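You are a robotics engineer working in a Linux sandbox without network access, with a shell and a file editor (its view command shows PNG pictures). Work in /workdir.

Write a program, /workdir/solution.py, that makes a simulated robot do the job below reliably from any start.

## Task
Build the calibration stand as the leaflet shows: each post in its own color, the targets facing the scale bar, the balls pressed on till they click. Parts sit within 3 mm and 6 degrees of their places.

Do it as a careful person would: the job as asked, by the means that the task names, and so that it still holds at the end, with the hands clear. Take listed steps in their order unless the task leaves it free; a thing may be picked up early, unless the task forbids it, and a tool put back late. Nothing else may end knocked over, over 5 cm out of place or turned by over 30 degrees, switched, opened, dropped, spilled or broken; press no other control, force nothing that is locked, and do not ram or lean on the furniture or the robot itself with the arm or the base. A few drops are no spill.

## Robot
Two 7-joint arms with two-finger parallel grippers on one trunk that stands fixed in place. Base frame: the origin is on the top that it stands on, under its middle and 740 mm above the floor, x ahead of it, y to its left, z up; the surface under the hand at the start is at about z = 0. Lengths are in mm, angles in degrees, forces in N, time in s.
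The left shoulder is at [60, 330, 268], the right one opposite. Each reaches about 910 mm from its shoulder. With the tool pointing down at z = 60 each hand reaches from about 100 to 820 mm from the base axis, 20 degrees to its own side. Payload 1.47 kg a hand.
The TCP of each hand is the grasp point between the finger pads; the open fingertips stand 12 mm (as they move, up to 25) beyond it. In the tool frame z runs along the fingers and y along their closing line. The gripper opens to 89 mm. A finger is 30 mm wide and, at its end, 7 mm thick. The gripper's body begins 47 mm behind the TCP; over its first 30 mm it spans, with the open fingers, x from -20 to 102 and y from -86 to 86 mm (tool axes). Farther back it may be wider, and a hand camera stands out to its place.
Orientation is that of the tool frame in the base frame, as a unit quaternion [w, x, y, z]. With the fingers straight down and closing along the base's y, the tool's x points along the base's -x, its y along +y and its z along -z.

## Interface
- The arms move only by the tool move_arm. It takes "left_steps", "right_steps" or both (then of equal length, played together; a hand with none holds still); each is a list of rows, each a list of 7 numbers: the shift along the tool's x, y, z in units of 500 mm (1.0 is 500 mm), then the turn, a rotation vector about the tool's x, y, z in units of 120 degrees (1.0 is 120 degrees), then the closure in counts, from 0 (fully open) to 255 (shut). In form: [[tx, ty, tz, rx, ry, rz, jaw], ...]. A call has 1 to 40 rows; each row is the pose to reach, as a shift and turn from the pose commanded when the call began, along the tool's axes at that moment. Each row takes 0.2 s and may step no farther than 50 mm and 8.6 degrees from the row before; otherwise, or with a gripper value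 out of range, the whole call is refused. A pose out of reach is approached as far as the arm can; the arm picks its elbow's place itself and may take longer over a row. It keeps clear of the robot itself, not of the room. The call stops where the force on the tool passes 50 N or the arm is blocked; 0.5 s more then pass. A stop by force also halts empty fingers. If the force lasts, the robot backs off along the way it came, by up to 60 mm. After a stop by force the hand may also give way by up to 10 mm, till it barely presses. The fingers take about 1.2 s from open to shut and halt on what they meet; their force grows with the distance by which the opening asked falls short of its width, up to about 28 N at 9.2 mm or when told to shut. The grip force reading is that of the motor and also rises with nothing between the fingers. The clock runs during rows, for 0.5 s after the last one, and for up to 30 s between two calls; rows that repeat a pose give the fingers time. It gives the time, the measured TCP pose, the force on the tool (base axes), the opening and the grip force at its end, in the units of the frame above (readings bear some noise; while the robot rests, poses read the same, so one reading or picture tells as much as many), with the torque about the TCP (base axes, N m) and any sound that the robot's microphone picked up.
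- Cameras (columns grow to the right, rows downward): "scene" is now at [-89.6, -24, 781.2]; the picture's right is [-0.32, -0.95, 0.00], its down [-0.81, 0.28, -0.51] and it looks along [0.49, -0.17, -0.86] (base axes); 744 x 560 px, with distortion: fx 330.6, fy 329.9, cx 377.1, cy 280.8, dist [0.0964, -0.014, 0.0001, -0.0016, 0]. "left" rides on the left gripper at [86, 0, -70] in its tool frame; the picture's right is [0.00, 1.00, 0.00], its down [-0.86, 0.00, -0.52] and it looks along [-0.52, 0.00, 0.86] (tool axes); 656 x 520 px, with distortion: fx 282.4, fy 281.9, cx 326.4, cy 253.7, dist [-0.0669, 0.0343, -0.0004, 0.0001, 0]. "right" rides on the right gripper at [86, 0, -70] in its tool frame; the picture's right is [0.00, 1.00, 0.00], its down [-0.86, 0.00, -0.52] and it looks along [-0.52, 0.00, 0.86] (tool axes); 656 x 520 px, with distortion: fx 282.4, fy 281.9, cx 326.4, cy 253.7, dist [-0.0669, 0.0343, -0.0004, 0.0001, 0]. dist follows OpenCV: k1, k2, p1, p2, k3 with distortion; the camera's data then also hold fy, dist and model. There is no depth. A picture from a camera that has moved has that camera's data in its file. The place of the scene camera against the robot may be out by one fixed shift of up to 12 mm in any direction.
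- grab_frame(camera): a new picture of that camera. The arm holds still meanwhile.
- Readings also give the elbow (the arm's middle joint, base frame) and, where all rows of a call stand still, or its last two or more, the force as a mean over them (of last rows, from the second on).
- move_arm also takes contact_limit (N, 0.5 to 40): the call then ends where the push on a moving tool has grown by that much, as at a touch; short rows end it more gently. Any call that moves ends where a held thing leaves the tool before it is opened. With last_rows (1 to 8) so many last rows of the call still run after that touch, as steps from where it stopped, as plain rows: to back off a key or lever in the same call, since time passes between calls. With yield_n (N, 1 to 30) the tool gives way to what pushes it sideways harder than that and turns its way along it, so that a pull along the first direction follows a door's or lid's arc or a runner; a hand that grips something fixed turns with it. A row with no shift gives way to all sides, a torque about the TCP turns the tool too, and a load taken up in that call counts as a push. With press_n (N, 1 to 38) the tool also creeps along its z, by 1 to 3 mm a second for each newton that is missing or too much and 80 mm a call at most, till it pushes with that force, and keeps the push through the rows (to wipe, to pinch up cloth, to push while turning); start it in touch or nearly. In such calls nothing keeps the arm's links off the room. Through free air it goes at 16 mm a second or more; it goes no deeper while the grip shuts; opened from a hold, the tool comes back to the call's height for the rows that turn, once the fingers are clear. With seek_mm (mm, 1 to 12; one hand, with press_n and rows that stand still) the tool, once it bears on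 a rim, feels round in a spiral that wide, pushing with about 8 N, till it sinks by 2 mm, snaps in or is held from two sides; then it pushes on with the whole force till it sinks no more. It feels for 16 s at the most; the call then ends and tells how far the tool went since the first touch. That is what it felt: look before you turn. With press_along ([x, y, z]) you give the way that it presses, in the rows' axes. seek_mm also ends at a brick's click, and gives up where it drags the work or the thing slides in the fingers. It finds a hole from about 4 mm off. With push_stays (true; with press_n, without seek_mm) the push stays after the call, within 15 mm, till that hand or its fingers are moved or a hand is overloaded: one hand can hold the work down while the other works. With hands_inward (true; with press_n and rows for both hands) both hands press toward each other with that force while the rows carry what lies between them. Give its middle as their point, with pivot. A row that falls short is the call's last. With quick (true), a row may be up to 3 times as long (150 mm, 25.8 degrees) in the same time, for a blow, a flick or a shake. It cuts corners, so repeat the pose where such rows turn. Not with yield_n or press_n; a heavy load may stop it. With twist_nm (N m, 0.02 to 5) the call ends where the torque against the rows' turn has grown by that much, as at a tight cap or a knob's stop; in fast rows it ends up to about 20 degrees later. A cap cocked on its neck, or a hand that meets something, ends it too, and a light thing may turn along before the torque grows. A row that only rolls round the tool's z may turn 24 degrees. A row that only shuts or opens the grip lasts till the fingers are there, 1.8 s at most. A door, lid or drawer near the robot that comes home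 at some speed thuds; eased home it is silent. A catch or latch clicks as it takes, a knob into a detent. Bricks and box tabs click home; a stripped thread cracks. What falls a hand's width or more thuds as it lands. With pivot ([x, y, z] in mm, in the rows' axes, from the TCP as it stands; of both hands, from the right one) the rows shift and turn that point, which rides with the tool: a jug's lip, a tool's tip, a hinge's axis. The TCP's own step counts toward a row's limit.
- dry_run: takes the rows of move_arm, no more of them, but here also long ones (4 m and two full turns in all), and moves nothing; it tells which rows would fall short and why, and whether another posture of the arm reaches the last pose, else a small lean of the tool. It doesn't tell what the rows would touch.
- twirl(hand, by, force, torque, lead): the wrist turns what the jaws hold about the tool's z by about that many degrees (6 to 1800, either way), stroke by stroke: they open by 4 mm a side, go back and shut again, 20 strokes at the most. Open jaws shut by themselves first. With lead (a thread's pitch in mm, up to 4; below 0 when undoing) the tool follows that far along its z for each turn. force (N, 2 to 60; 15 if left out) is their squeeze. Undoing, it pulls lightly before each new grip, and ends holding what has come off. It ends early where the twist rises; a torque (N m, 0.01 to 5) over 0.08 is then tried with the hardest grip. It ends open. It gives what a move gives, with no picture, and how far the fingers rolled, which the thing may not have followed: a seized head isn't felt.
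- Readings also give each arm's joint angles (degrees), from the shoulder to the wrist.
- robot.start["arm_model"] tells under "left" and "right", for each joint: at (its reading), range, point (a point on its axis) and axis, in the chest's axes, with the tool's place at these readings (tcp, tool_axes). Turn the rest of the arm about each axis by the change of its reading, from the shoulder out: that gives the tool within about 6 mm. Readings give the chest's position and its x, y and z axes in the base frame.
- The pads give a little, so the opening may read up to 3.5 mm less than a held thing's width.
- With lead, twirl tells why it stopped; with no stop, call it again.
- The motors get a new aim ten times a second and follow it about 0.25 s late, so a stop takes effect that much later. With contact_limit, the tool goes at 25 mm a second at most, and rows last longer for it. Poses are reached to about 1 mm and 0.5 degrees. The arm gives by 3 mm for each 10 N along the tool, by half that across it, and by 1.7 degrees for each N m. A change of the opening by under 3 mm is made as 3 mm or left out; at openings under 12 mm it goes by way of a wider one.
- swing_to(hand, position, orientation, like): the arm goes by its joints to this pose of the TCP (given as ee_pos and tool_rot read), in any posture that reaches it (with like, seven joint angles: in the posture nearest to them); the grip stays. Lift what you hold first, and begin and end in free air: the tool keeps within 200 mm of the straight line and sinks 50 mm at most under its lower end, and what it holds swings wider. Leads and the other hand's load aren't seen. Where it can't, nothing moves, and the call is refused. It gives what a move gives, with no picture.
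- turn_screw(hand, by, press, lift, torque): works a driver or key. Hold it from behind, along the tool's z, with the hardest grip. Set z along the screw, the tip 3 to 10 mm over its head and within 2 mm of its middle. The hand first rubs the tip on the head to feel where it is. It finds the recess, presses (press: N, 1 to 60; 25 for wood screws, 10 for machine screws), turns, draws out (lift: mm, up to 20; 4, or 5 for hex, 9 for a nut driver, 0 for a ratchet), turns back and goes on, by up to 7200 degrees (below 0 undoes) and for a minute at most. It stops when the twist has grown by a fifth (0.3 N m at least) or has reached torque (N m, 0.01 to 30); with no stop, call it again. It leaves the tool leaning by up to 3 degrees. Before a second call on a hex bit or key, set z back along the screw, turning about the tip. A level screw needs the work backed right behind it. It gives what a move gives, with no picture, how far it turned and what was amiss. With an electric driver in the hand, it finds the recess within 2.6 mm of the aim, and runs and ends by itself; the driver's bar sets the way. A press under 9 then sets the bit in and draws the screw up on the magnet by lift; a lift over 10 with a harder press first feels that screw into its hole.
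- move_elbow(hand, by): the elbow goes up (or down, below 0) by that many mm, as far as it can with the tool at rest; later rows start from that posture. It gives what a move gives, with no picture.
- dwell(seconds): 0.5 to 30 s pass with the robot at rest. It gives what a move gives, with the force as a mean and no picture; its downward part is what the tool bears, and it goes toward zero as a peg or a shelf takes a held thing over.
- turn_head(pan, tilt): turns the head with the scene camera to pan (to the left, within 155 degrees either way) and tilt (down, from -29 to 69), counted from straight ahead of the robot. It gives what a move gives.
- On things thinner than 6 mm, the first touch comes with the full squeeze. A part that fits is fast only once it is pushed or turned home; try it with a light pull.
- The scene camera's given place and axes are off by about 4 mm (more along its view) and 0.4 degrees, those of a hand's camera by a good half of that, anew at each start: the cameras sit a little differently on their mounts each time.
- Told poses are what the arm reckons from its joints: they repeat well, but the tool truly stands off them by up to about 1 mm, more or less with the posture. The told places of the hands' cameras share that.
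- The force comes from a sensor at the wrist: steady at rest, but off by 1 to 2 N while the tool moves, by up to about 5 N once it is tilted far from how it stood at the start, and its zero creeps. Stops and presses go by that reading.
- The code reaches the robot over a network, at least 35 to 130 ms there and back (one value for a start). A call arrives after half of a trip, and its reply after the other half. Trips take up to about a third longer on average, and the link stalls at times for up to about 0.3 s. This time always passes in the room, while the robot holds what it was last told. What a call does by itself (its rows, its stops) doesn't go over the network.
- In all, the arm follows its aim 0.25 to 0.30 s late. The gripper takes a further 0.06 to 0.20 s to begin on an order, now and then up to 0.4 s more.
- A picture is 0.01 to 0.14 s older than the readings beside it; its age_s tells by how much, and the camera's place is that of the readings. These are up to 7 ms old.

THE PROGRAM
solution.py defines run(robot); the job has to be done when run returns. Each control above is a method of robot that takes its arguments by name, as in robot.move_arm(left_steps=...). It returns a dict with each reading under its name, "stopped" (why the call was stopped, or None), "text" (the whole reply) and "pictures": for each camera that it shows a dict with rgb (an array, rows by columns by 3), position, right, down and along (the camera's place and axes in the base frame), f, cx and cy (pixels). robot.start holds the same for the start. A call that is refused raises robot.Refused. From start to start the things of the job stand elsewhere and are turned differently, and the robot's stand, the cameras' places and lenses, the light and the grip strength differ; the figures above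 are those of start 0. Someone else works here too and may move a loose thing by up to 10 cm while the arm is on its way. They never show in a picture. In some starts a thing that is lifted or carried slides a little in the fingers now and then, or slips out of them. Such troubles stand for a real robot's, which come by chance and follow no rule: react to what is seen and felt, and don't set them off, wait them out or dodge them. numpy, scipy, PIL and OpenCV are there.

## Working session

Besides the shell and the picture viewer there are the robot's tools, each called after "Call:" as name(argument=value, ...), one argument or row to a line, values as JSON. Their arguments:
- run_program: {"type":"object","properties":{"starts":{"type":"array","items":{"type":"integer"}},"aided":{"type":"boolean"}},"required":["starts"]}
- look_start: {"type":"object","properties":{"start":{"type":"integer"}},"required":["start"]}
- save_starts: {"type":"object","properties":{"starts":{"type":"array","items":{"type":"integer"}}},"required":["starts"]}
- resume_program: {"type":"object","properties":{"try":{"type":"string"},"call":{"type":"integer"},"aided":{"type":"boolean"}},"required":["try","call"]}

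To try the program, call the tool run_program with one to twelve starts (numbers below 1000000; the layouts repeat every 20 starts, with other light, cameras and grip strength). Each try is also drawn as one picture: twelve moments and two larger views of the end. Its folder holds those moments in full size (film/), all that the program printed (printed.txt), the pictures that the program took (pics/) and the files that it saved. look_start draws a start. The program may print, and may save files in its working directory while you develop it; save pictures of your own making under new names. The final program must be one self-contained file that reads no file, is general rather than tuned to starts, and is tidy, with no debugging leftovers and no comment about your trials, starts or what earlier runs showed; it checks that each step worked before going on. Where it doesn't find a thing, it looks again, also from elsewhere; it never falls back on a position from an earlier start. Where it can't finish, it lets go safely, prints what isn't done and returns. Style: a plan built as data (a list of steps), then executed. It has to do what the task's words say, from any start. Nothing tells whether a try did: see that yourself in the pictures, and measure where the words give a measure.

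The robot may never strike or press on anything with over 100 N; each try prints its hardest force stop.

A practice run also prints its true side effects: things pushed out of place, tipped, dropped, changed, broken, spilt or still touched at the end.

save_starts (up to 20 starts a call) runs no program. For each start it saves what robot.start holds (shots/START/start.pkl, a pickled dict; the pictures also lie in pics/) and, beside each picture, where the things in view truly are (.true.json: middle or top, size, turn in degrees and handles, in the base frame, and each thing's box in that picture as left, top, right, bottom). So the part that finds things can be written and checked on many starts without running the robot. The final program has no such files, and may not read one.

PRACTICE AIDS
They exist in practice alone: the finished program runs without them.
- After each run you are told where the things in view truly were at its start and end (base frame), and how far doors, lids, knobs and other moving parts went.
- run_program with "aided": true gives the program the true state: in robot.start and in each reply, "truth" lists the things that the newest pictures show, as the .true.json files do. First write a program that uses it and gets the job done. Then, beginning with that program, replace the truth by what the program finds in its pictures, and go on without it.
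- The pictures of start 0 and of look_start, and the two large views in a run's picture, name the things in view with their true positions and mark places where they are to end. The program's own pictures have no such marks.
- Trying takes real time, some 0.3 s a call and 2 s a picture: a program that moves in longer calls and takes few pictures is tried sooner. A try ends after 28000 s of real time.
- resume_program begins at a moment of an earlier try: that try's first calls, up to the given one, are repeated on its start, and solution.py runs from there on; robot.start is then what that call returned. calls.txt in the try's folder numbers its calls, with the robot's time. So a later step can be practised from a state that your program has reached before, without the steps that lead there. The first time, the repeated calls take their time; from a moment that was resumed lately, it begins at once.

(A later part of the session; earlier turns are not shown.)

```bash
cd /workdir && cat src/65_look.py src/70_build.py
```

```text
# ---------------------------------------------------------------- looking about

# Places of the right hand (x, y, z, yaw) from which its half of the table is seen; the left hand mirrors them.
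SURVEY = [(330, -430, 400, -70), (330, -130, 400, 0), (430, -150, 420, 180), (430, -480, 420, 180)]
LOW_ZONE = box((-2000, 2000), (-2000, 2000), (0, 60), 'wood')


class Scout:
    """Takes the hands' cameras round the table and keeps the world up to date."""

    def __init__(self, world, arms):
        self.world, self.arms = world, arms
        self.views, self.ready = [], False

    def arms_near(self, point):
        return sorted(self.arms, key=lambda arm: norm(arm.chain.shoulder - point))

    def look_from(self, arm, posture):
        arm.travel(posture)
        arm.set_opening(MAX_OPENING)
        self.views.append(arm.picture())
        return self.views[-1]

    def survey(self, turn=0):
        """Pictures of the whole table."""
        views = []
        for arm, (x, y, z, yaw) in itertools.product(self.arms, SURVEY):
            side = -np.sign(arm.chain.shoulder[1])
            posture = arm.reach([Pose((x, side * y, z), pointing(side * yaw + turn))], hand_beads(MAX_OPENING))[0]
            if posture is not None:
                views.append(self.look_from(arm, posture))
        return views

    def look_at(self, point, distance, arms, earlier=()):
        """A picture of a point from a side that differs from those of earlier views, or None."""
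        beads, room, solids = hand_beads(MAX_OPENING), self.world.room() + [LOW_ZONE], self.world.solids() + HEAD_POLE
        solids = [s for s in solids if s.distance(point) > 25]
        for farther, arm in itertools.product((1, 1.35), arms):
            options = []
            for yaw, pitch in itertools.product(range(0, 360, 30), (15, 0, 28, -12)):
                R = pointing(yaw, pitch)
                way = R @ spin(Y, -22) @ Z
                eye = point - farther * distance * way
                pose = Pose(eye - R @ arm.mount.p, R)
                novelty = min([angle(way, point - view.pose.p) for view in earlier] + [45])
                if (novelty < 15 or gap_to(room, pose(beads[:, :3]), beads[:, 3]) < 25
                        or cast(solids, eye, way[None])[1][0] < farther * distance - 10):
                    continue
                posture, cost = arm.reach([pose], beads)
                if posture is not None:
                    options.append((cost + abs(pitch - 15) / 12 - novelty / 6 + self.world.random.random(), posture))
            if options:
                return self.look_from(arm, min(options, key=lambda option: option[0])[1])
        return None

    def look_round(self, point, distances, arms=None):
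        views = []
        for distance in distances:
            views += filter(None, [self.look_at(point, distance, arms or self.arms_near(point), views)])
        return views

    def calibrate(self, arm):
        """Works out how the hand's camera really sits, from views of the plate."""
        plate = self.world.plate
        views = self.look_round(plate.middle, (300, 220, 220, 260), [arm])
        views += best_views([view for view in self.views if view.arm is arm and view not in views], plate.middle, 2)
        match = fit(plate, views, self.world.solids(plate), (5, 5, 0.01, 0.01, 0.01, 3), (8, 5, 3, 2, 1, 1),
                    calibrate=True)
        note('calibrate', arm.side, len(views), match, arm.camera_error)
        if match.share < 0.5:
            arm.camera_error = np.zeros(6)
            raise Trouble('the plate is not where it seemed to be')
        plate.pose = match.pose

    def get_bearings(self):
        """Finds the table and the fixtures, calibrates both cameras, and finds the parts."""
        world = self.world
        for arm in self.arms:
            arm.slide(arm.pose.shifted(max(0, 340 - arm.pose.p[2]) * Z), 40, contact_limit=15)
        self.views = []
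        for turn in (0, 40, -40):
            self.survey(turn)
            world.table = find_table(self.views)
            world.find(world.fixtures, self.views)
            if not (world.plate.lost or world.leaflet.lost or world.rack.lost):
                break
        if world.plate.lost:
            raise Trouble('the plate is nowhere to be seen')
        if not (world.leaflet.lost or world.rack.lost):
            world.unseen = [box((-60, 60), (-90, 90), (0, 150), 'wood').moved(world.rack.pose)]
        for arm in self.arms[::-1]:
            self.calibrate(arm)
        for thing in world.fixtures:
            views = [] if thing.lost or thing is world.plate else best_views(self.views, thing.middle)
            if views:
                thing.pose = fit(thing, views, world.solids(thing), LEVEL).pose
        world.find(world.parts, self.views)
        for part in world.parts:
            if not part.lost:
                self.inspect(part)
        world.face_rack()
        world.unseen, self.ready = [], True

    def inspect(self, thing):
        """Has a close look at a thing from two sides; tells whether it is really there."""
        point = thing.middle
        close = [view for view in best_views(self.views, point, 4) if norm(view.pose.p - point) < 300]
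        for _ in range(2):
            if max([angle(a.pose.p - point, b.pose.p - point) for a in close for b in close] + [0]) < 35:
                close += filter(None, [self.look_at(point, 200, self.arms_near(point), close)])
        views = close if len(close) > 1 else best_views(self.views, point)
        return self.world.find([thing], views, point, 40)

    def search(self, thing):
        """Finds a thing again: first round where it was last seen, then all over the table."""
        world = self.world
        last = thing.pose or (thing.kind in ('post', 'target') and world.rack.pose)
        if last:
            point = np.r_[last(thing.core)[:2], 20]
            if world.find([thing], self.look_round(point, (300, 300)), point, 260) and self.inspect(thing):
                return
        for turn in (0, 40, -40):
            views = self.survey(turn)
            if world.find([thing], self.views[-2 * len(views):]) and self.inspect(thing):
                return
        raise Trouble(f'the {thing.name} is nowhere to be seen')


# ---------------------------------------------------------------- the job

SHIFT_TOLERANCE, TURN_TOLERANCE = 3.0, 6.0
PRESS_FORCES = (26, 36)
EASY_CARRY = 5.0
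MOST_TROUBLES, MOST_REPEATS = 30, 5


class Builder:
    """Works through the plan, and goes back over whatever has gone wrong."""

    def __init__(self, robot):
        self.robot, self.world = robot, World()
        self.arms = [Arm(robot, side, self.world) for side in ('left', 'right')]
        self.arms[0].other, self.arms[1].other = self.arms[::-1]
        self.scout = Scout(self.world, self.arms)
        self.carry, self.shunned = None, []

    # -- checks

    def sight(self, thing, views, spread, reaches=(6, 4, 2.5, 1.5, 1), frame=None):
        match = fit(thing, views, self.world.solids(thing), spread, reaches, frame=frame)
        note('sight', thing, views[0], match)
        return match

    def is_seated(self, step, part, pose):
        shift, turn = step.offset(part, pose, self.world.plate)
        return norm(shift) < SHIFT_TOLERANCE and turn < TURN_TOLERANCE * (2 if part.kind == 'ball' else 1)

    def verify(self, step, part, views):
        match = self.sight(part, views, (2, 2, 2, 2, 2, 2))
        if match.share < 0.55 or not self.is_seated(step, part, match.pose):
            raise part.lose(f"the {part.name} doesn't seem to sit right")
        part.pose, part.seated = match.pose, step

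    def final_check(self):
        """Looks the finished stand over; a ball that is in its place vouches for its post."""
        plate = self.world.plate
        views = self.scout.look_round(plate.middle + 50 * Z, (300, 300, 300))
        self.sight_plate(views)
        for part in self.world.parts:
            if part.kind != 'post':
                self.verify(part.seated, part, views)

    def sight_plate(self, views):
        plate = self.world.plate
        match = self.sight(plate, views, (3, 3, 0.3, 0.05, 0.05, 0.7), (4, 2.5, 1.5, 1))
        if match.seen > 60 and match.share < 0.35:
            for part in self.world.parts:
                if part.seated:
                    part.lose()
            raise plate.lose('the plate has moved')
        if match.seen > 60:
            self.world.move_plate(match.pose)

    def open_steps(self):
        return [step for step in PLAN if all(part.seated is not step for part in self.world.parts)]

    # -- choosing

    def plan(self, parts, goals, lift):
        """A good carry of one of some parts to one of some goals, by either arm, or None."""
        best = None
        for part in parts:
            options = [grasp for grasp in grasps(part, self.world)
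                       if all(norm(tool.step_to(grasp.tool)) > 12 for tool in self.shunned)]
            for arm in self.scout.arms_near((2 * part.middle + goals[0].p) / 3):
                carry = plan_carry(arm, part, options, goals, lift)
                if carry and (not best or carry.cost < best.cost):
                    best = carry
                if best and best.cost < EASY_CARRY:
                    return best
        return best

    def plan_detour(self, step, parts):
        """A carry that lays a part down where it can be taken better, or that moves a neighbour out of its way."""
        for part in parts:
            goals = self.world.lay_downs(part)
            for _ in range(12):
                carry = goals and self.plan([part], goals, HOVER)
                if not carry:
                    break
                was, part.pose = part.pose, carry.goal
                onward = self.plan([part], step.goals(self.world.plate), step.depth + 50)
                part.pose = was
                if onward:
                    return carry
                goals = [goal for goal in goals if norm(goal.step_to(carry.goal)[3:]) > 20]
        neighbours = [other for other in self.world.parts if other is not parts[0] and not (other.seated or other.lost)
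                      and other.pose.R[2, 2] < 0.9 + (other.kind in ('ball', 'bar'))
                      and distance_to(parts[0].solids(), other.middle) < 110]
        for other in sorted(neighbours, key=lambda other: norm(other.middle - parts[0].middle)):
            carry = self.plan([other], self.world.lay_downs(other), HOVER)
            if carry:
                return carry
        self.shunned = []
        raise parts[0].lose(f'there is no way to take the {step.part}')

    # -- handling

    def pick(self, carry):
        """Closes the fingers on a part, after a last look from just above it."""
        arm, part, grasp = carry.arm, carry.part, carry.grasp
        grip = part.pose.inverse() @ grasp.tool
        self.carry, self.scout.views = carry, []
        self.shunned.append(grasp.tool)
        arm.set_opening(grasp.opening)
        arm.travel(arm.reach([grasp.tool.shifted(grasp.rise), grasp.tool], hand_beads(grasp.opening),
                             self.world.room(part))[0])
        match = self.sight(part, [arm.picture()], LEVEL)
        if match.seen > 25:
            if match.share < 0.5 or norm(match.pose(part.core) - part.middle) > 4:
                raise part.lose(f'the {part.name} is not where it was')
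            part.pose = match.pose
        tool = part.pose @ grip
        if not arm.can_slide(tool):
            raise Trouble(f'the {part.name} is out of reach this way')
        arm.slide(tool.shifted(0.7 * grasp.rise), contact_limit=12)
        if arm.slide(tool, 5, contact_limit=8)['stopped'] and norm(arm.pose.p - tool.p) > 2.5:
            raise part.lose(f'the fingers met something above the {part.name}')
        arm.set_opening(0)
        if abs(arm.opening - grasp.width + 1) > 4:
            raise part.lose(f'the fingers missed the {part.name}')
        match = self.sight(part, [arm.picture()], (3, 3, 0.3, 0.3, 0.3, 4), (4, 2.5, 1.5, 1))
        part.pose = match.pose if match.share > 0.5 else part.pose
        arm.load, arm.grip, arm.held_opening = part, arm.pose.inverse() @ part.pose, arm.opening
        self.shunned.pop()

    def lift(self, carry):
        """Raises the held part, first drawing it out from under any loose part that hangs over it."""
        arm, beads = carry.arm, thing_beads(carry.part.shape)
        loose = [s for part in self.world.parts if part is not arm.load and not part.lost for s in part.solids()]

        def clearance(way):
            path = np.array([way / 2, way] + [way + height * Z for height in (8, 16, 24, 32)])
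            return min(gap_to(loose, arm.load.pose(beads[:, :3]) + path[:, None], beads[:, 3]).min(), 2)

        ways = [np.zeros(3)] + list(20 * spin(Z, np.arange(0, 360, 45)) @ X + Z)
        way = max(ways, key=clearance) if arm.load.pose.p[2] < 5 else ways[0]
        arm.slide(arm.pose.shifted(way + carry.grasp.rise), 10, via=[arm.pose.shifted(way)])

    def bring(self, carry, height):
        """Takes the held part to some height above its goal."""
        arm = carry.arm
        tool = carry.goal @ arm.grip.inverse()
        posture, _ = arm.reach([tool.shifted(height * Z), tool])
        if posture is None:
            raise Trouble(f'the {arm.side} arm cannot bring the {carry.part.name} there')
        arm.travel(posture)

    def aim(self, step, carry):
        """Looks at the part in the fingers and at its seat, and gives the tool's pose that brings them together."""
        arm, part, views = carry.arm, carry.part, [carry.arm.picture()]
        self.sight_plate(views)
        line = arm.pose.R[:, 1]
        frame = Pose(arm.pose(carry.grasp.point), np.c_[unit(np.cross(line, -Z)), line, unit(line[2] * line - Z)])
        play = 3 if part.kind == 'ball' else 1
        match = self.sight(part, views, (1, 1, 3, play, 1.5 * play, play), frame=frame)
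        if match.share > 0.5:
            part.pose, arm.grip = match.pose, arm.pose.inverse() @ match.pose
        elif match.seen > 40 and match.share < 0.3:
            raise Trouble(f'the {part.name} has shifted in the fingers')
        goal = min(step.goals(self.world.plate), key=lambda goal: norm(goal.step_to(part.pose)[3:]))
        if part.kind in ROUND:
            goal = Pose(goal.p, onto(part.pose.R[:, 2], Z) @ part.pose.R)
        if step.onto:
            post = next(p for p in self.world.parts if p.name == step.onto)
            match = self.sight(post, views, (1, 1, 0.3, 1, 1, 0.1), (5, 3, 2, 1), frame=Pose(post.pose.p))
            if match.seen > 25 and match.share < 0.4:
                raise post.lose(f'the {post.name} is not in its socket')
            post.pose = match.pose
            goal.p[:2] = post.pose(POST_LENGTHS[post.shape[0].paint] * Z)[:2]
        return goal @ arm.grip.inverse()

    def insert(self, step, carry):
        """Lowers the held part onto its seat, feeling for the opening where it lands on a rim."""
        arm = carry.arm
        for _ in range(3):
            arm.slide(self.aim(step, carry).shifted((step.depth + 8) * Z), 8, contact_limit=6)
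            tool = self.aim(step, carry)
            touched = arm.slide(tool.shifted((-5 if step.onto else -1.5) * Z), 2.5,
                                via=[tool.shifted((step.depth + 6) * Z)] * 2, contact_limit=6)['stopped']
            note('insert', arm.pose.p - tool.p, arm.force)
            if arm.pose.p[2] - tool.p[2] > 2.5:
                arm.push(10, 5, seek_mm=4)
                note('seek', arm.pose.p - tool.p, arm.force)
            if -4 < arm.pose.p[2] - tool.p[2] < 0.6 * step.depth and (touched or not step.onto):
                carry.part.pose = tool @ arm.grip
                return
            arm.slide(Pose([*arm.pose.p[:2], tool.p[2] + step.depth + 40], arm.pose.R), 10)
        raise Trouble(f"the {carry.part.name} won't go in")

    def press(self, step, arm):
        """Presses the held ball down till it clicks, then stands its post upright again."""
        for force in PRESS_FORCES:
            arm.push(force, 10)
            note('press', arm.load.pose.p - (self.world.plate.pose @ step.seat).p, arm.force, arm.clicked)
            if arm.clicked:
                break
        for _ in range(2):
            shift = ((self.world.plate.pose @ step.seat).p - arm.load.pose.p) * [1, 1, 0]
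            arm.slide(arm.pose.shifted(shift), 3)
            note('centre', shift, arm.force)

    def release(self, carry):
        arm = carry.arm
        arm.load, self.scout.views = None, []
        arm.set_opening(carry.grasp.opening)
        arm.slide(arm.pose.shifted(HOVER * Z), 15)

    def lay_down(self, carry):
        """Lowers the held part onto the table at its goal."""
        arm = carry.arm
        self.bring(carry, HOVER)
        arm.slide((carry.goal @ arm.grip.inverse()).shifted(-Z), 4, contact_limit=5)
        self.release(carry)
        carry.part.lose()

    def perform(self, step):
        """One attempt at a step."""
        world = self.world
        goals = step.goals(world.plate)
        parts = sorted((p for p in world.parts if p.name == step.part and not p.seated),
                       key=lambda part: norm(part.middle - goals[0].p))
        if self.is_seated(step, parts[0], parts[0].pose) and not step.onto:
            parts[0].seated = step
            return
        shift = step.offset(parts[0], parts[0].pose, world.plate)[0]
        on_post = step.onto and norm(shift[:2]) < 15 and abs(shift[2]) < 5
        carry = self.plan(parts[:1] if on_post else parts, goals, step.depth + 50)
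        if not carry:
            carry = self.plan_detour(step, parts)
            note('detour', carry.part, carry.arm.side, carry.grasp.tool, carry.goal, round(carry.cost, 1))
            self.pick(carry)
            self.lift(carry)
            self.lay_down(carry)
            return
        note('carry', step.title, carry.arm.side, carry.grasp.tool, carry.goal @ carry.part.pose.inverse() @ carry.grasp.tool, round(carry.cost, 1))
        arm, part = carry.arm, carry.part
        self.pick(carry)
        arm.clicked = False
        if not on_post:
            self.lift(carry)
            self.bring(carry, step.depth + 50)
            self.insert(step, carry)
        if step.onto:
            self.press(step, arm)
            part.pose.p[2] = goals[0].p[2]
        self.release(carry)
        self.verify(step, part, [arm.picture()])

    # -- getting over trouble

    def free_hands(self):
        """Leaves any held part on the table, and draws the hands up."""
        self.scout.views = []
        for arm in self.arms:
            if arm.load:
                part, grasp = arm.load, self.carry.grasp
                arm.slide(arm.pose.shifted(30 * Z), 10, contact_limit=10)
                held = Grasp(arm.pose, grasp.rise, grasp.point, grasp.width, grasp.opening, 0)
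                carry = plan_carry(arm, part, [held], self.world.lay_downs(part), HOVER)
                if carry:
                    self.lay_down(carry)
                else:
                    self.let_go(arm)
            elif arm.pose.p[2] < 280:
                arm.back_off()

    def let_go(self, arm):
        """Lowers the held part onto whatever is under it."""
        part = arm.load
        arm.slide(arm.pose.shifted(-arm.pose.p[2] * Z), 6, contact_limit=5)
        self.release(self.carry)
        part.lose()

    def advance(self):
        """Does the next thing that is due; tells when the stand is built and checked."""
        if not self.scout.ready:
            self.scout.get_bearings()
        for thing in [self.world.plate] + self.world.parts:
            if thing.lost:
                self.scout.search(thing)
        steps = self.open_steps()
        if steps:
            self.perform(steps[0])
        else:
            self.final_check()
        return not steps

    def build(self):
        troubles, troubled = [], False
        for _ in range(len(PLAN) + 2 * MOST_TROUBLES):
            try:
                if troubled:
                    self.free_hands()
                troubled = False
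                if self.advance():
                    return True
            except (Trouble, self.robot.Refused) as trouble:
                print(f'Going back over it: {trouble}.')
                note('TROUBLE', trouble)
                troubles, troubled = troubles + [str(trouble)], True
                if len(troubles) == MOST_TROUBLES or troubles.count(str(trouble)) == MOST_REPEATS:
                    break
        return False

    def withdraw(self):
        for arm in self.arms:
            try:
                if arm.load:
                    self.let_go(arm)
                elif arm.pose.p[2] < 200:
                    arm.back_off()
                arm.park()
            except (Trouble, self.robot.Refused) as trouble:
                print(f'While withdrawing: {trouble}.')


def run(robot):
    builder = Builder(robot)
    checked = builder.build()
    builder.withdraw()
    for step in builder.open_steps():
        print(f'Not done: {step.title}.')
    print('The stand is built and checked.' if checked else 'The stand could not be checked as finished.')
```

```bash
cd /workdir && cat src/40_arm.py
```

```text
# ---------------------------------------------------------------- the arms

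MAX_OPENING = 88.9
HEAD_POLE = [rod(0, 0, (0, 90), 52, 'black'), rod(0, 0, (90, 115), 78, 'black'),
             rod(0, 0, (0, 760), 35, 'black').moved(Pose((0, 0, 110), spin(Y, -10)))]
# Capsules round the right arm's links, stretched upright, from its shoulder: link, two ends, radius.
LIMBS = [(0, (0, 0, -262), (0, 0, 0), 48), (0, (0, -15, 0), (0, 40, 0), 48),
         (1, (0, 85, 0), (0, 85, 130), 44), (1, (0, 85, 130), (0, 0, 130), 46),
         (2, (0, 0, 160), (0, 0, 220), 44), (2, (20, 0, 255), (52, 0, 293), 46),
         (3, (52, -35, 293), (52, -75, 293), 44), (3, (-15, -55, 310), (-25, 0, 420), 46),
         (4, (-25, 0, 460), (-25, 0, 510), 42), (4, (-25, -25, 545), (-25, -55, 635), 36),
         (5, (-25, 0, 635), (-101, 0, 635), 42), (5, (-101, 0, 675), (-101, 0, 730), 39)]
SELF_GAP = 20.0
HOVER, CARRY_STRIDE = 65.0, 90.0


def fingertip(opening):
    """How far the fingertips stand beyond the TCP."""
    return np.sqrt(55.0 ** 2 - (opening / 2 - 9) ** 2) - 30.0


@functools.lru_cache(256)
def hand_beads(opening):
    """Spheres (x, y, z, radius) that cover the gripper and its camera, in the tool frame."""
    tip, half = fingertip(opening), opening / 2
    beads = [(3, y, -68, 24) for y in (-28, 0, 28)] + [(2, y, -100, 30) for y in (-22, 22)]
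    beads += [(0, y, -135, 37) for y in (-14, 14)] + [(91, 0, -77, 19), (65, 0, -100, 10), (45, 0, -115, 12)]
    for side in (-1, 1):
        for x, back in itertools.product((-14.5, -5, 5, 14.5), (1, 10, 20, 32)):
            beads += [(x, side * (half + y), tip - back, 1) for y in (1, 6.5 + 0.15 * back)]
        beads += [(x, side * (half + 10), tip - 44, 12) for x in (-5, 5)]
        beads += [(0, side * (half + 24), tip - 56, 12), (0, side * (half + 31), tip - 70, 12)]
    return np.array(beads, float)


def thing_beads(shape):
    """Spheres that cover a part, in its own frame."""
    beads = []
    for solid in shape:
        h = solid.half
        if solid.kind == 'ball':
            beads.append(np.r_[solid.pose.p, h[0]][None])
        elif h.min() > 1:
            radius = h.min() if solid.kind == 'rod' else 1.0
            axes = [np.linspace(radius - a, a - radius, 1 + int(np.ceil((a - radius) / 6))) for a in h]
            centres = solid.pose(np.array(list(itertools.product(*axes))))
            beads.append(np.c_[centres, np.full(len(centres), radius)])
    return np.vstack(beads)


def gap_to(solids, centres, radii):
    """Least gap between spheres and solids, over the last axis of the spheres; wide gaps are only told as wide."""
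    cloud = centres.reshape(-1, 3).T
    low, high, reach = cloud.min(1), cloud.max(1), radii.max() + 65
    near = [s for s in solids if s.half.min() > 0.5
            and (np.abs(np.clip(s.pose.p, low, high) - s.pose.p) < np.abs(s.pose.R) @ s.half + reach).all()]
    return (distance_to(near, centres) - radii).min(-1)


def gap_between(a, a_radii, b, b_radii):
    squares = (a ** 2).sum(-1)[..., None] + (b ** 2).sum(-1)[..., None, :] - 2 * a @ np.swapaxes(b, -1, -2)
    return (np.sqrt(np.maximum(squares, 0)) - a_radii[:, None] - b_radii).min((-1, -2))


class Chain:
    """Kinematics of one arm, from the model that the robot gives."""

    def __init__(self, model, chest):
        back, points, axes = Pose(chest), [], []
        for point, axis, at in zip(np.array(model['point']), model['axis'], model['at']):
            points.append(back(point))
            axes.append(np.round(back.R @ axis))
            back = back @ Pose(point, spin(axis, -at)) @ Pose(-point)
        self.points, self.axes = np.array(points), np.array(axes)
        self.tool = Pose(back(model['tcp']), np.round(back.R @ np.array(model['tool_axes']).T))
        self.low, self.high = np.array(model['range']).T
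        self.shoulder = self.points[1]
        beads = [(link, *(self.shoulder + point * [1, self.axes[0, 2], 1]), radius) for link, a, b, radius in LIMBS
                 for point in np.linspace(a, b, 1 + int(np.ceil(norm(np.subtract(a, b)) / 45)))]
        beads = np.array(beads)
        self.links, self.centres, self.radii = beads[:, 0].astype(int), beads[:, 1:4], beads[:, 4]

    def forward(self, postures):
        """For each posture: the centres of the links' spheres, the TCP and the tool's axes."""
        q = np.atleast_2d(postures)
        turn, shift = np.tile(EYE, (len(q), 1, 1)), np.zeros((len(q), 3))
        centres = np.zeros((len(q), len(self.links), 3))
        for i, (point, axis) in enumerate(zip(self.points, self.axes)):
            step = spin(axis, q[:, i])
            shift = shift + np.einsum('nij,nj->ni', turn, point - step @ point)
            turn = turn @ step
            centres[:, self.links == i] = self.centres[self.links == i] @ turn.transpose(0, 2, 1) + shift[:, None]
        return centres, turn @ self.tool.p + shift, turn @ self.tool.R

    def pose(self, posture):
        _, p, R = self.forward(posture)
        return Pose(p[0], R[0])

    def postures(self, pose, step=3.0):
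        """All postures that reach a pose, in closed form for each angle of the last joint."""
        P, A = self.points, self.axes
        q7 = np.arange(self.low[6] + 1, self.high[6], step)
        hand = pose @ self.tool.inverse()
        link6 = hand.R @ spin(A[6], -q7)
        reach = hand(P[6]) + link6 @ (P[5] - P[6]) - self.shoulder
        upper, fore = P[3] - P[1], P[5] - P[3]
        bend = ((reach ** 2).sum(1) - upper @ upper - fore @ fore) / (2 * norm(upper) * norm(fore))
        keep = np.abs(bend) < 1
        if not keep.any():
            return np.zeros((0, 7))
        q7, link6, u = q7[keep], link6[keep], unit(reach[keep])
        q4 = np.degrees(np.arccos(bend[keep]) + np.arctan2(upper[0], upper[2]) - np.arctan2(fore[0], fore[2]))
        elbow = spin(Y, q4)
        u0 = unit(upper + elbow @ fore)
        v0 = np.cross(Y, u0)
        lean = (link6[:, :, 1] * u).sum(1)
        across = link6[:, :, 1] - lean[:, None] * u
        cosine = -lean * (elbow[:, :, 2] * u0).sum(1) / ((elbow[:, :, 2] * v0).sum(1) * (norm(across) + 1e-9))
        sine, found = np.sqrt(np.clip(1 - cosine ** 2, 0, 1)), []
        for side, s in itertools.product((1, -1), (1, -1)):
            v = cosine[:, None] * unit(across) + side * sine[:, None] * np.cross(u, unit(across))
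            link3 = np.stack([u, v, np.cross(u, v)], 2) @ np.stack([u0, v0, np.cross(u0, v0)], 1)
            wrist = (link3 @ elbow).transpose(0, 2, 1) @ link6
            q1 = np.arctan2(s * link3[:, 1, 2], s * link3[:, 0, 2]) * A[0, 2]
            q2 = s * np.arccos(np.clip(link3[:, 2, 2], -1, 1))
            q3 = np.arctan2(s * link3[:, 2, 1], -s * link3[:, 2, 0]) * A[2, 2]
            q5 = np.arctan2(-wrist[:, 0, 1], wrist[:, 1, 1]) * A[4, 2]
            q6 = np.arctan2(-wrist[:, 2, 0], wrist[:, 2, 2])
            found.append(np.c_[np.degrees(np.c_[q1, q2, q3]), q4, np.degrees(np.c_[q5, q6]), q7][np.abs(cosine) < 1])
        q = np.vstack(found)
        return q[self.slack(q) > 3]

    def slack(self, q):
        return np.minimum(q - self.low, self.high - q).min(-1)

    def strain(self, q):
        """Small for postures with the elbow up and the wrist not flipped, away from singular ones and joints' ends."""
        return ((q[:, 2] / 70) ** 2 + (q[:, 4] / 80) ** 2 + (np.maximum(0, 22 - self.slack(q)) / 9) ** 2
                + (np.clip(20 - q[:, 5], 0, 35) / 10) ** 2 + (np.maximum(0, 50 - q[:, 3]) / 12) ** 2)


class Arm:
    """One arm: its readings, where it can go, and its moves."""

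    def __init__(self, robot, side, world):
        self.robot, self.side, self.world, self.other = robot, side, world, None
        self.chain = Chain(robot.start['arm_model'][side], np.array(robot.start['chest position']))
        self.camera_error, self.rest, self.clicked = np.zeros(6), None, False
        self.jaw, self.load, self.grip, self.held_opening = 0, None, None, 0.0
        self.random = np.random.default_rng(0)
        self.read(robot.start)
        camera = robot.start['pictures'][side]
        axes = Rotation.from_matrix(np.array([camera['right'], camera['down'], camera['along']]).T).as_matrix()
        self.mount = self.pose.inverse() @ Pose(camera['position'], axes)

    def read(self, reply):
        w, *xyz = reply[self.side + '_tool_rot']
        self.pose = Pose(reply[self.side + '_ee_pos'], Rotation.from_quat([*xyz, w]).as_matrix())
        self.posture = np.array(reply[self.side + '_joint angles'])
        self.force = np.array(reply[self.side + '_force'])
        self.opening = reply[self.side + '_opening']
        if self.load:
            self.load.pose = self.pose @ self.grip
        return reply

    # -- clearance

    def beads(self, opening=None):
        """Spheres round the hand and what it holds, in the tool frame."""
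        beads = hand_beads(self.opening if opening is None else opening)
        if self.load:
            held = thing_beads(self.load.shape)
            beads = np.vstack([beads, np.c_[self.grip(held[:, :3]), held[:, 3]]])
        return beads

    def body(self, posture=None):
        """Centres and radii of spheres round the whole arm, by default as it stands."""
        beads = self.beads()
        beads = beads[beads[:, 3] > 3]
        centres, p, R = (a[0] for a in self.chain.forward(self.posture if posture is None else posture))
        return np.vstack([centres, beads[:, :3] @ R.T + p]), np.r_[self.chain.radii, beads[:, 3]]

    def gaps(self, postures, beads, room, other):
        """For each posture: the gap from the links to the room, and from the robot to itself."""
        links, radii = self.chain.links, self.chain.radii
        centres, p, R = self.chain.forward(postures)
        bulk = beads[(beads[:, 3] > 3) | (np.arange(len(beads)) % 5 == 0)]
        moving = np.concatenate([centres[:, links >= 1], bulk[:, :3] @ R.transpose(0, 2, 1) + p[:, None]], 1)
        sizes, order = np.r_[radii[links >= 1], bulk[:, 3]], np.r_[links[links >= 1], np.full(len(bulk), 7)]
        own = [gap_between(moving, sizes, *other), gap_to(HEAD_POLE, moving, sizes) + 10]
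        for far, near, allowance in ((4, 1, 0), (5, 2, 0), (7, 4, 10)):
            own.append(allowance + gap_between(moving[:, order >= far], sizes[order >= far],
                                               centres[:, links <= near], radii[links <= near]))
        return gap_to(room, centres[:, links >= 2], radii[links >= 2]), np.min(own, 0)

    def hand_gaps(self, postures, beads, room):
        _, p, R = self.chain.forward(postures)
        return gap_to(room, beads[:, :3] @ R.transpose(0, 2, 1) + p[:, None], beads[:, 3])

    def reach(self, poses, beads=None, room=None):
        """The best posture for the first of some nearby poses that leads on to the others, and its cost.

        The other arm is taken to be at its resting place.
        """
        beads = self.beads() if beads is None else beads
        room = self.world.room(self.load) if room is None else room
        first, last, other = None, None, self.other.body(self.other.rest)
        for pose in poses:
            q = self.chain.postures(pose)
            if last is not None and len(q):
                apart = np.abs(last[:, None] - q).max(-1)
                near = apart.min(1) < 40
                q, first, cost = q[apart.argmin(1)[near]], first[near], cost[near]
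            if not len(q):
                return None, np.inf
            if last is None:
                first = q = q[np.argsort(self.chain.strain(q))[:60]]
                cost = np.abs(q - self.posture).max(1) / 500
            limbs, own = self.gaps(q, beads, room, other)
            cost = cost + (self.chain.strain(q) + (np.maximum(0, 45 - own) / 12) ** 2
                           + (np.maximum(0, 60 - limbs) / 20) ** 2) / len(poses)
            clear = (limbs > 25) & (own > SELF_GAP)
            if not clear.any():
                return None, np.inf
            first, last, cost = first[clear], q[clear], cost[clear]
        return first[cost.argmin()], cost.min()

    # -- routes through free air

    def sweep_is_clear(self, a, b, beads, room):
        """Whether the arm may go straight, by its joints, from one posture to another."""
        shares = np.linspace(0, 1, 6 + int(np.abs(b - a).max() / 4))
        q = a + shares[:, None] * (b - a)
        p = self.chain.forward(q)[1]
        if norm(p - p[0] - shares[:, None] * (p[-1] - p[0])).max() > 150 or p[:, 2].min() < p[[0, -1], 2].min() - 30:
            return False
        gone = np.minimum(shares, 1 - shares) * norm(p[-1] - p[0])
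        limbs, own = self.gaps(q, beads, room, self.other.body())
        for gap, wanted, gain in ((limbs, 35, 0), (self.hand_gaps(q, beads, room), 35, 0.1), (own, SELF_GAP + 4, 0)):
            if (gap < np.minimum(wanted, gap[[0, -1]].min() - 2 + gain * gone)).any():
                return False
        return True

    def lifted(self, posture, height):
        q = self.chain.postures(self.chain.pose(posture).shifted(height * Z))
        return [q[np.abs(q - posture).sum(1).argmin()]] if len(q) else []

    def route(self, goal, roam):
        """Postures to pass on the way to the goal: straight, over the top, or by way of random high postures."""
        beads, room = self.beads(), self.world.room(self.load)
        nodes = [self.posture, goal]
        for end, height in itertools.product(nodes[:2], (35, 70, 120, 180, 260)):
            nodes += self.lifted(end, height)
        if roam:
            ends = np.array(nodes)[self.random.integers(len(nodes), size=(2, 10 * roam))]
            q = ends[0] + self.random.random(ends[0].shape) * (ends[1] - ends[0]) + self.random.normal(0, 20, ends[0].shape)
            limbs, own = self.gaps(q, beads, room, self.other.body())
            free = (self.chain.forward(q)[1][:, 2] > 180) & (self.chain.slack(q) > 8) & (np.minimum(limbs, own) > 40)
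            nodes += list(q[free & (self.hand_gaps(q, beads, room) > 40)][:roam])
        q = np.array(nodes)
        costs, checked = np.abs(q[:, None] - q).max(-1) + 50, set()
        for _ in range(1000):
            before = dijkstra(costs, indices=0, return_predecessors=True)[1]
            if before[1] < 0:
                break
            path = [1]
            while path[0]:
                path.insert(0, before[path[0]])
            for edge in zip(path, path[1:]):
                if edge not in checked and not self.sweep_is_clear(q[edge[0]], q[edge[1]], beads, room):
                    costs[edge] = costs[edge[::-1]] = np.inf
                    break
                checked.add(edge)
            else:
                return q[path[1:]]
        return []

    def follow(self, posture):
        """Swings to a posture by a clear route; with a load it goes in short, gentle swings."""
        for roam in (0, 30, 90):
            try:
                for stop in self.route(posture, roam):
                    length = norm(self.chain.pose(stop).p - self.pose.p)
                    for q in np.linspace(self.posture, stop, 2 + int(length / CARRY_STRIDE if self.load else 0))[1:]:
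                        self.swing(q)
            except self.robot.Refused:
                continue
            if np.abs(self.posture - posture).max() < 1 or norm(self.pose.step_to(self.chain.pose(posture))) < 3:
                return self.settle(self.robot.dwell(seconds=0.5))
        raise Trouble(f'the {self.side} arm has no clear way')

    def swing(self, posture):
        pose = self.chain.pose(posture)
        *xyz, w = Rotation.from_matrix(pose.R).as_quat().tolist()
        reply = self.settle(self.robot.swing_to(hand=self.side, position=pose.p.tolist(), orientation=[w, *xyz],
                                                like=posture.tolist()))
        if reply['stopped']:
            raise Trouble(f'the {self.side} arm was stopped on its way')

    def travel(self, posture):
        self.other.park()
        self.follow(posture)

    def park(self):
        """Takes the hand high and out to its own side."""
        if self.rest is None:
            side = np.sign(self.chain.shoulder[1])
            self.rest = min((self.reach([Pose((230, 620 * side, 400), pointing(yaw * side))])
                             for yaw in (-90, -135, 180, -45)), key=lambda option: option[1])[0]
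            if self.rest is None:
                raise Trouble(f'the {self.side} arm has no place to wait')
        if norm(self.pose.p - self.chain.pose(self.rest).p) > 10:
            self.follow(self.rest)

    # -- straight moves

    def rows(self, poses, stride):
        """Rows for move_arm that lead through some poses and rest at the last."""
        rows, here = [], np.zeros(6)
        for pose in poses:
            way = self.pose.step_to(pose) - here
            count = int(np.ceil(max(norm(way[:3]) / stride, norm(way[3:]) / 5, 1)))
            rows += [here + way * k / count for k in range(1, count + 1)]
            here = here + way
        if len(rows) > 38:
            return self.rows(poses, 1.3 * stride)
        return [[*(row / np.repeat([500, 120], 3)).tolist(), self.jaw] for row in rows + [here] * 2]

    def play(self, rows, **options):
        return self.settle(self.robot.move_arm(**{self.side + '_steps': rows}, **options))

    def can_slide(self, goal):
        return 'short' not in self.robot.dry_run(**{self.side + '_steps': self.rows([goal], 40)})['text']

    def slide(self, goal, stride=20.0, via=(), **options):
        """Moves the tool straight to a pose and lets it settle."""
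        return self.play(self.rows([*via, goal], stride), **options)

    def back_off(self):
        """Opens the empty fingers a little and draws them up and back."""
        self.set_opening(self.opening + 10)
        self.slide(self.pose.shifted(HOVER * unit(Z - self.pose.R[:, 2])), 15, contact_limit=15)

    def stay(self, count, **options):
        return self.play([[0.0] * 6 + [self.jaw]] * count, **options)

    def push(self, force, count, **options):
        """Presses straight down."""
        return self.stay(count, press_n=force, press_along=(-self.pose.R[2]).tolist(), **options)

    def set_opening(self, opening):
        jaw = int(np.clip(round(255 * (1 - opening / MAX_OPENING)), 0, 255))
        if jaw != self.jaw:
            self.jaw = jaw
            self.stay(3)

    def settle(self, reply):
        """Takes in a move's readings and sounds, and notices when the load is no longer held as it was."""
        self.read(reply)
        self.clicked |= 'snap' in reply['text'] or 'click' in reply['text']
        part = self.load
        if part and (self.opening < 1.5 or 'left the tool' in (reply['stopped'] or '')):
            self.load = None
            raise part.lose(f'the {part.name} slipped out of the fingers')
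        if part and self.opening < self.held_opening - 4:
            self.held_opening = self.opening
            raise Trouble(f'the {part.name} has turned in the fingers')
        return reply

    def picture(self):
        return View(self.robot.grab_frame(camera=self.side)['pictures'][self.side], self)
```

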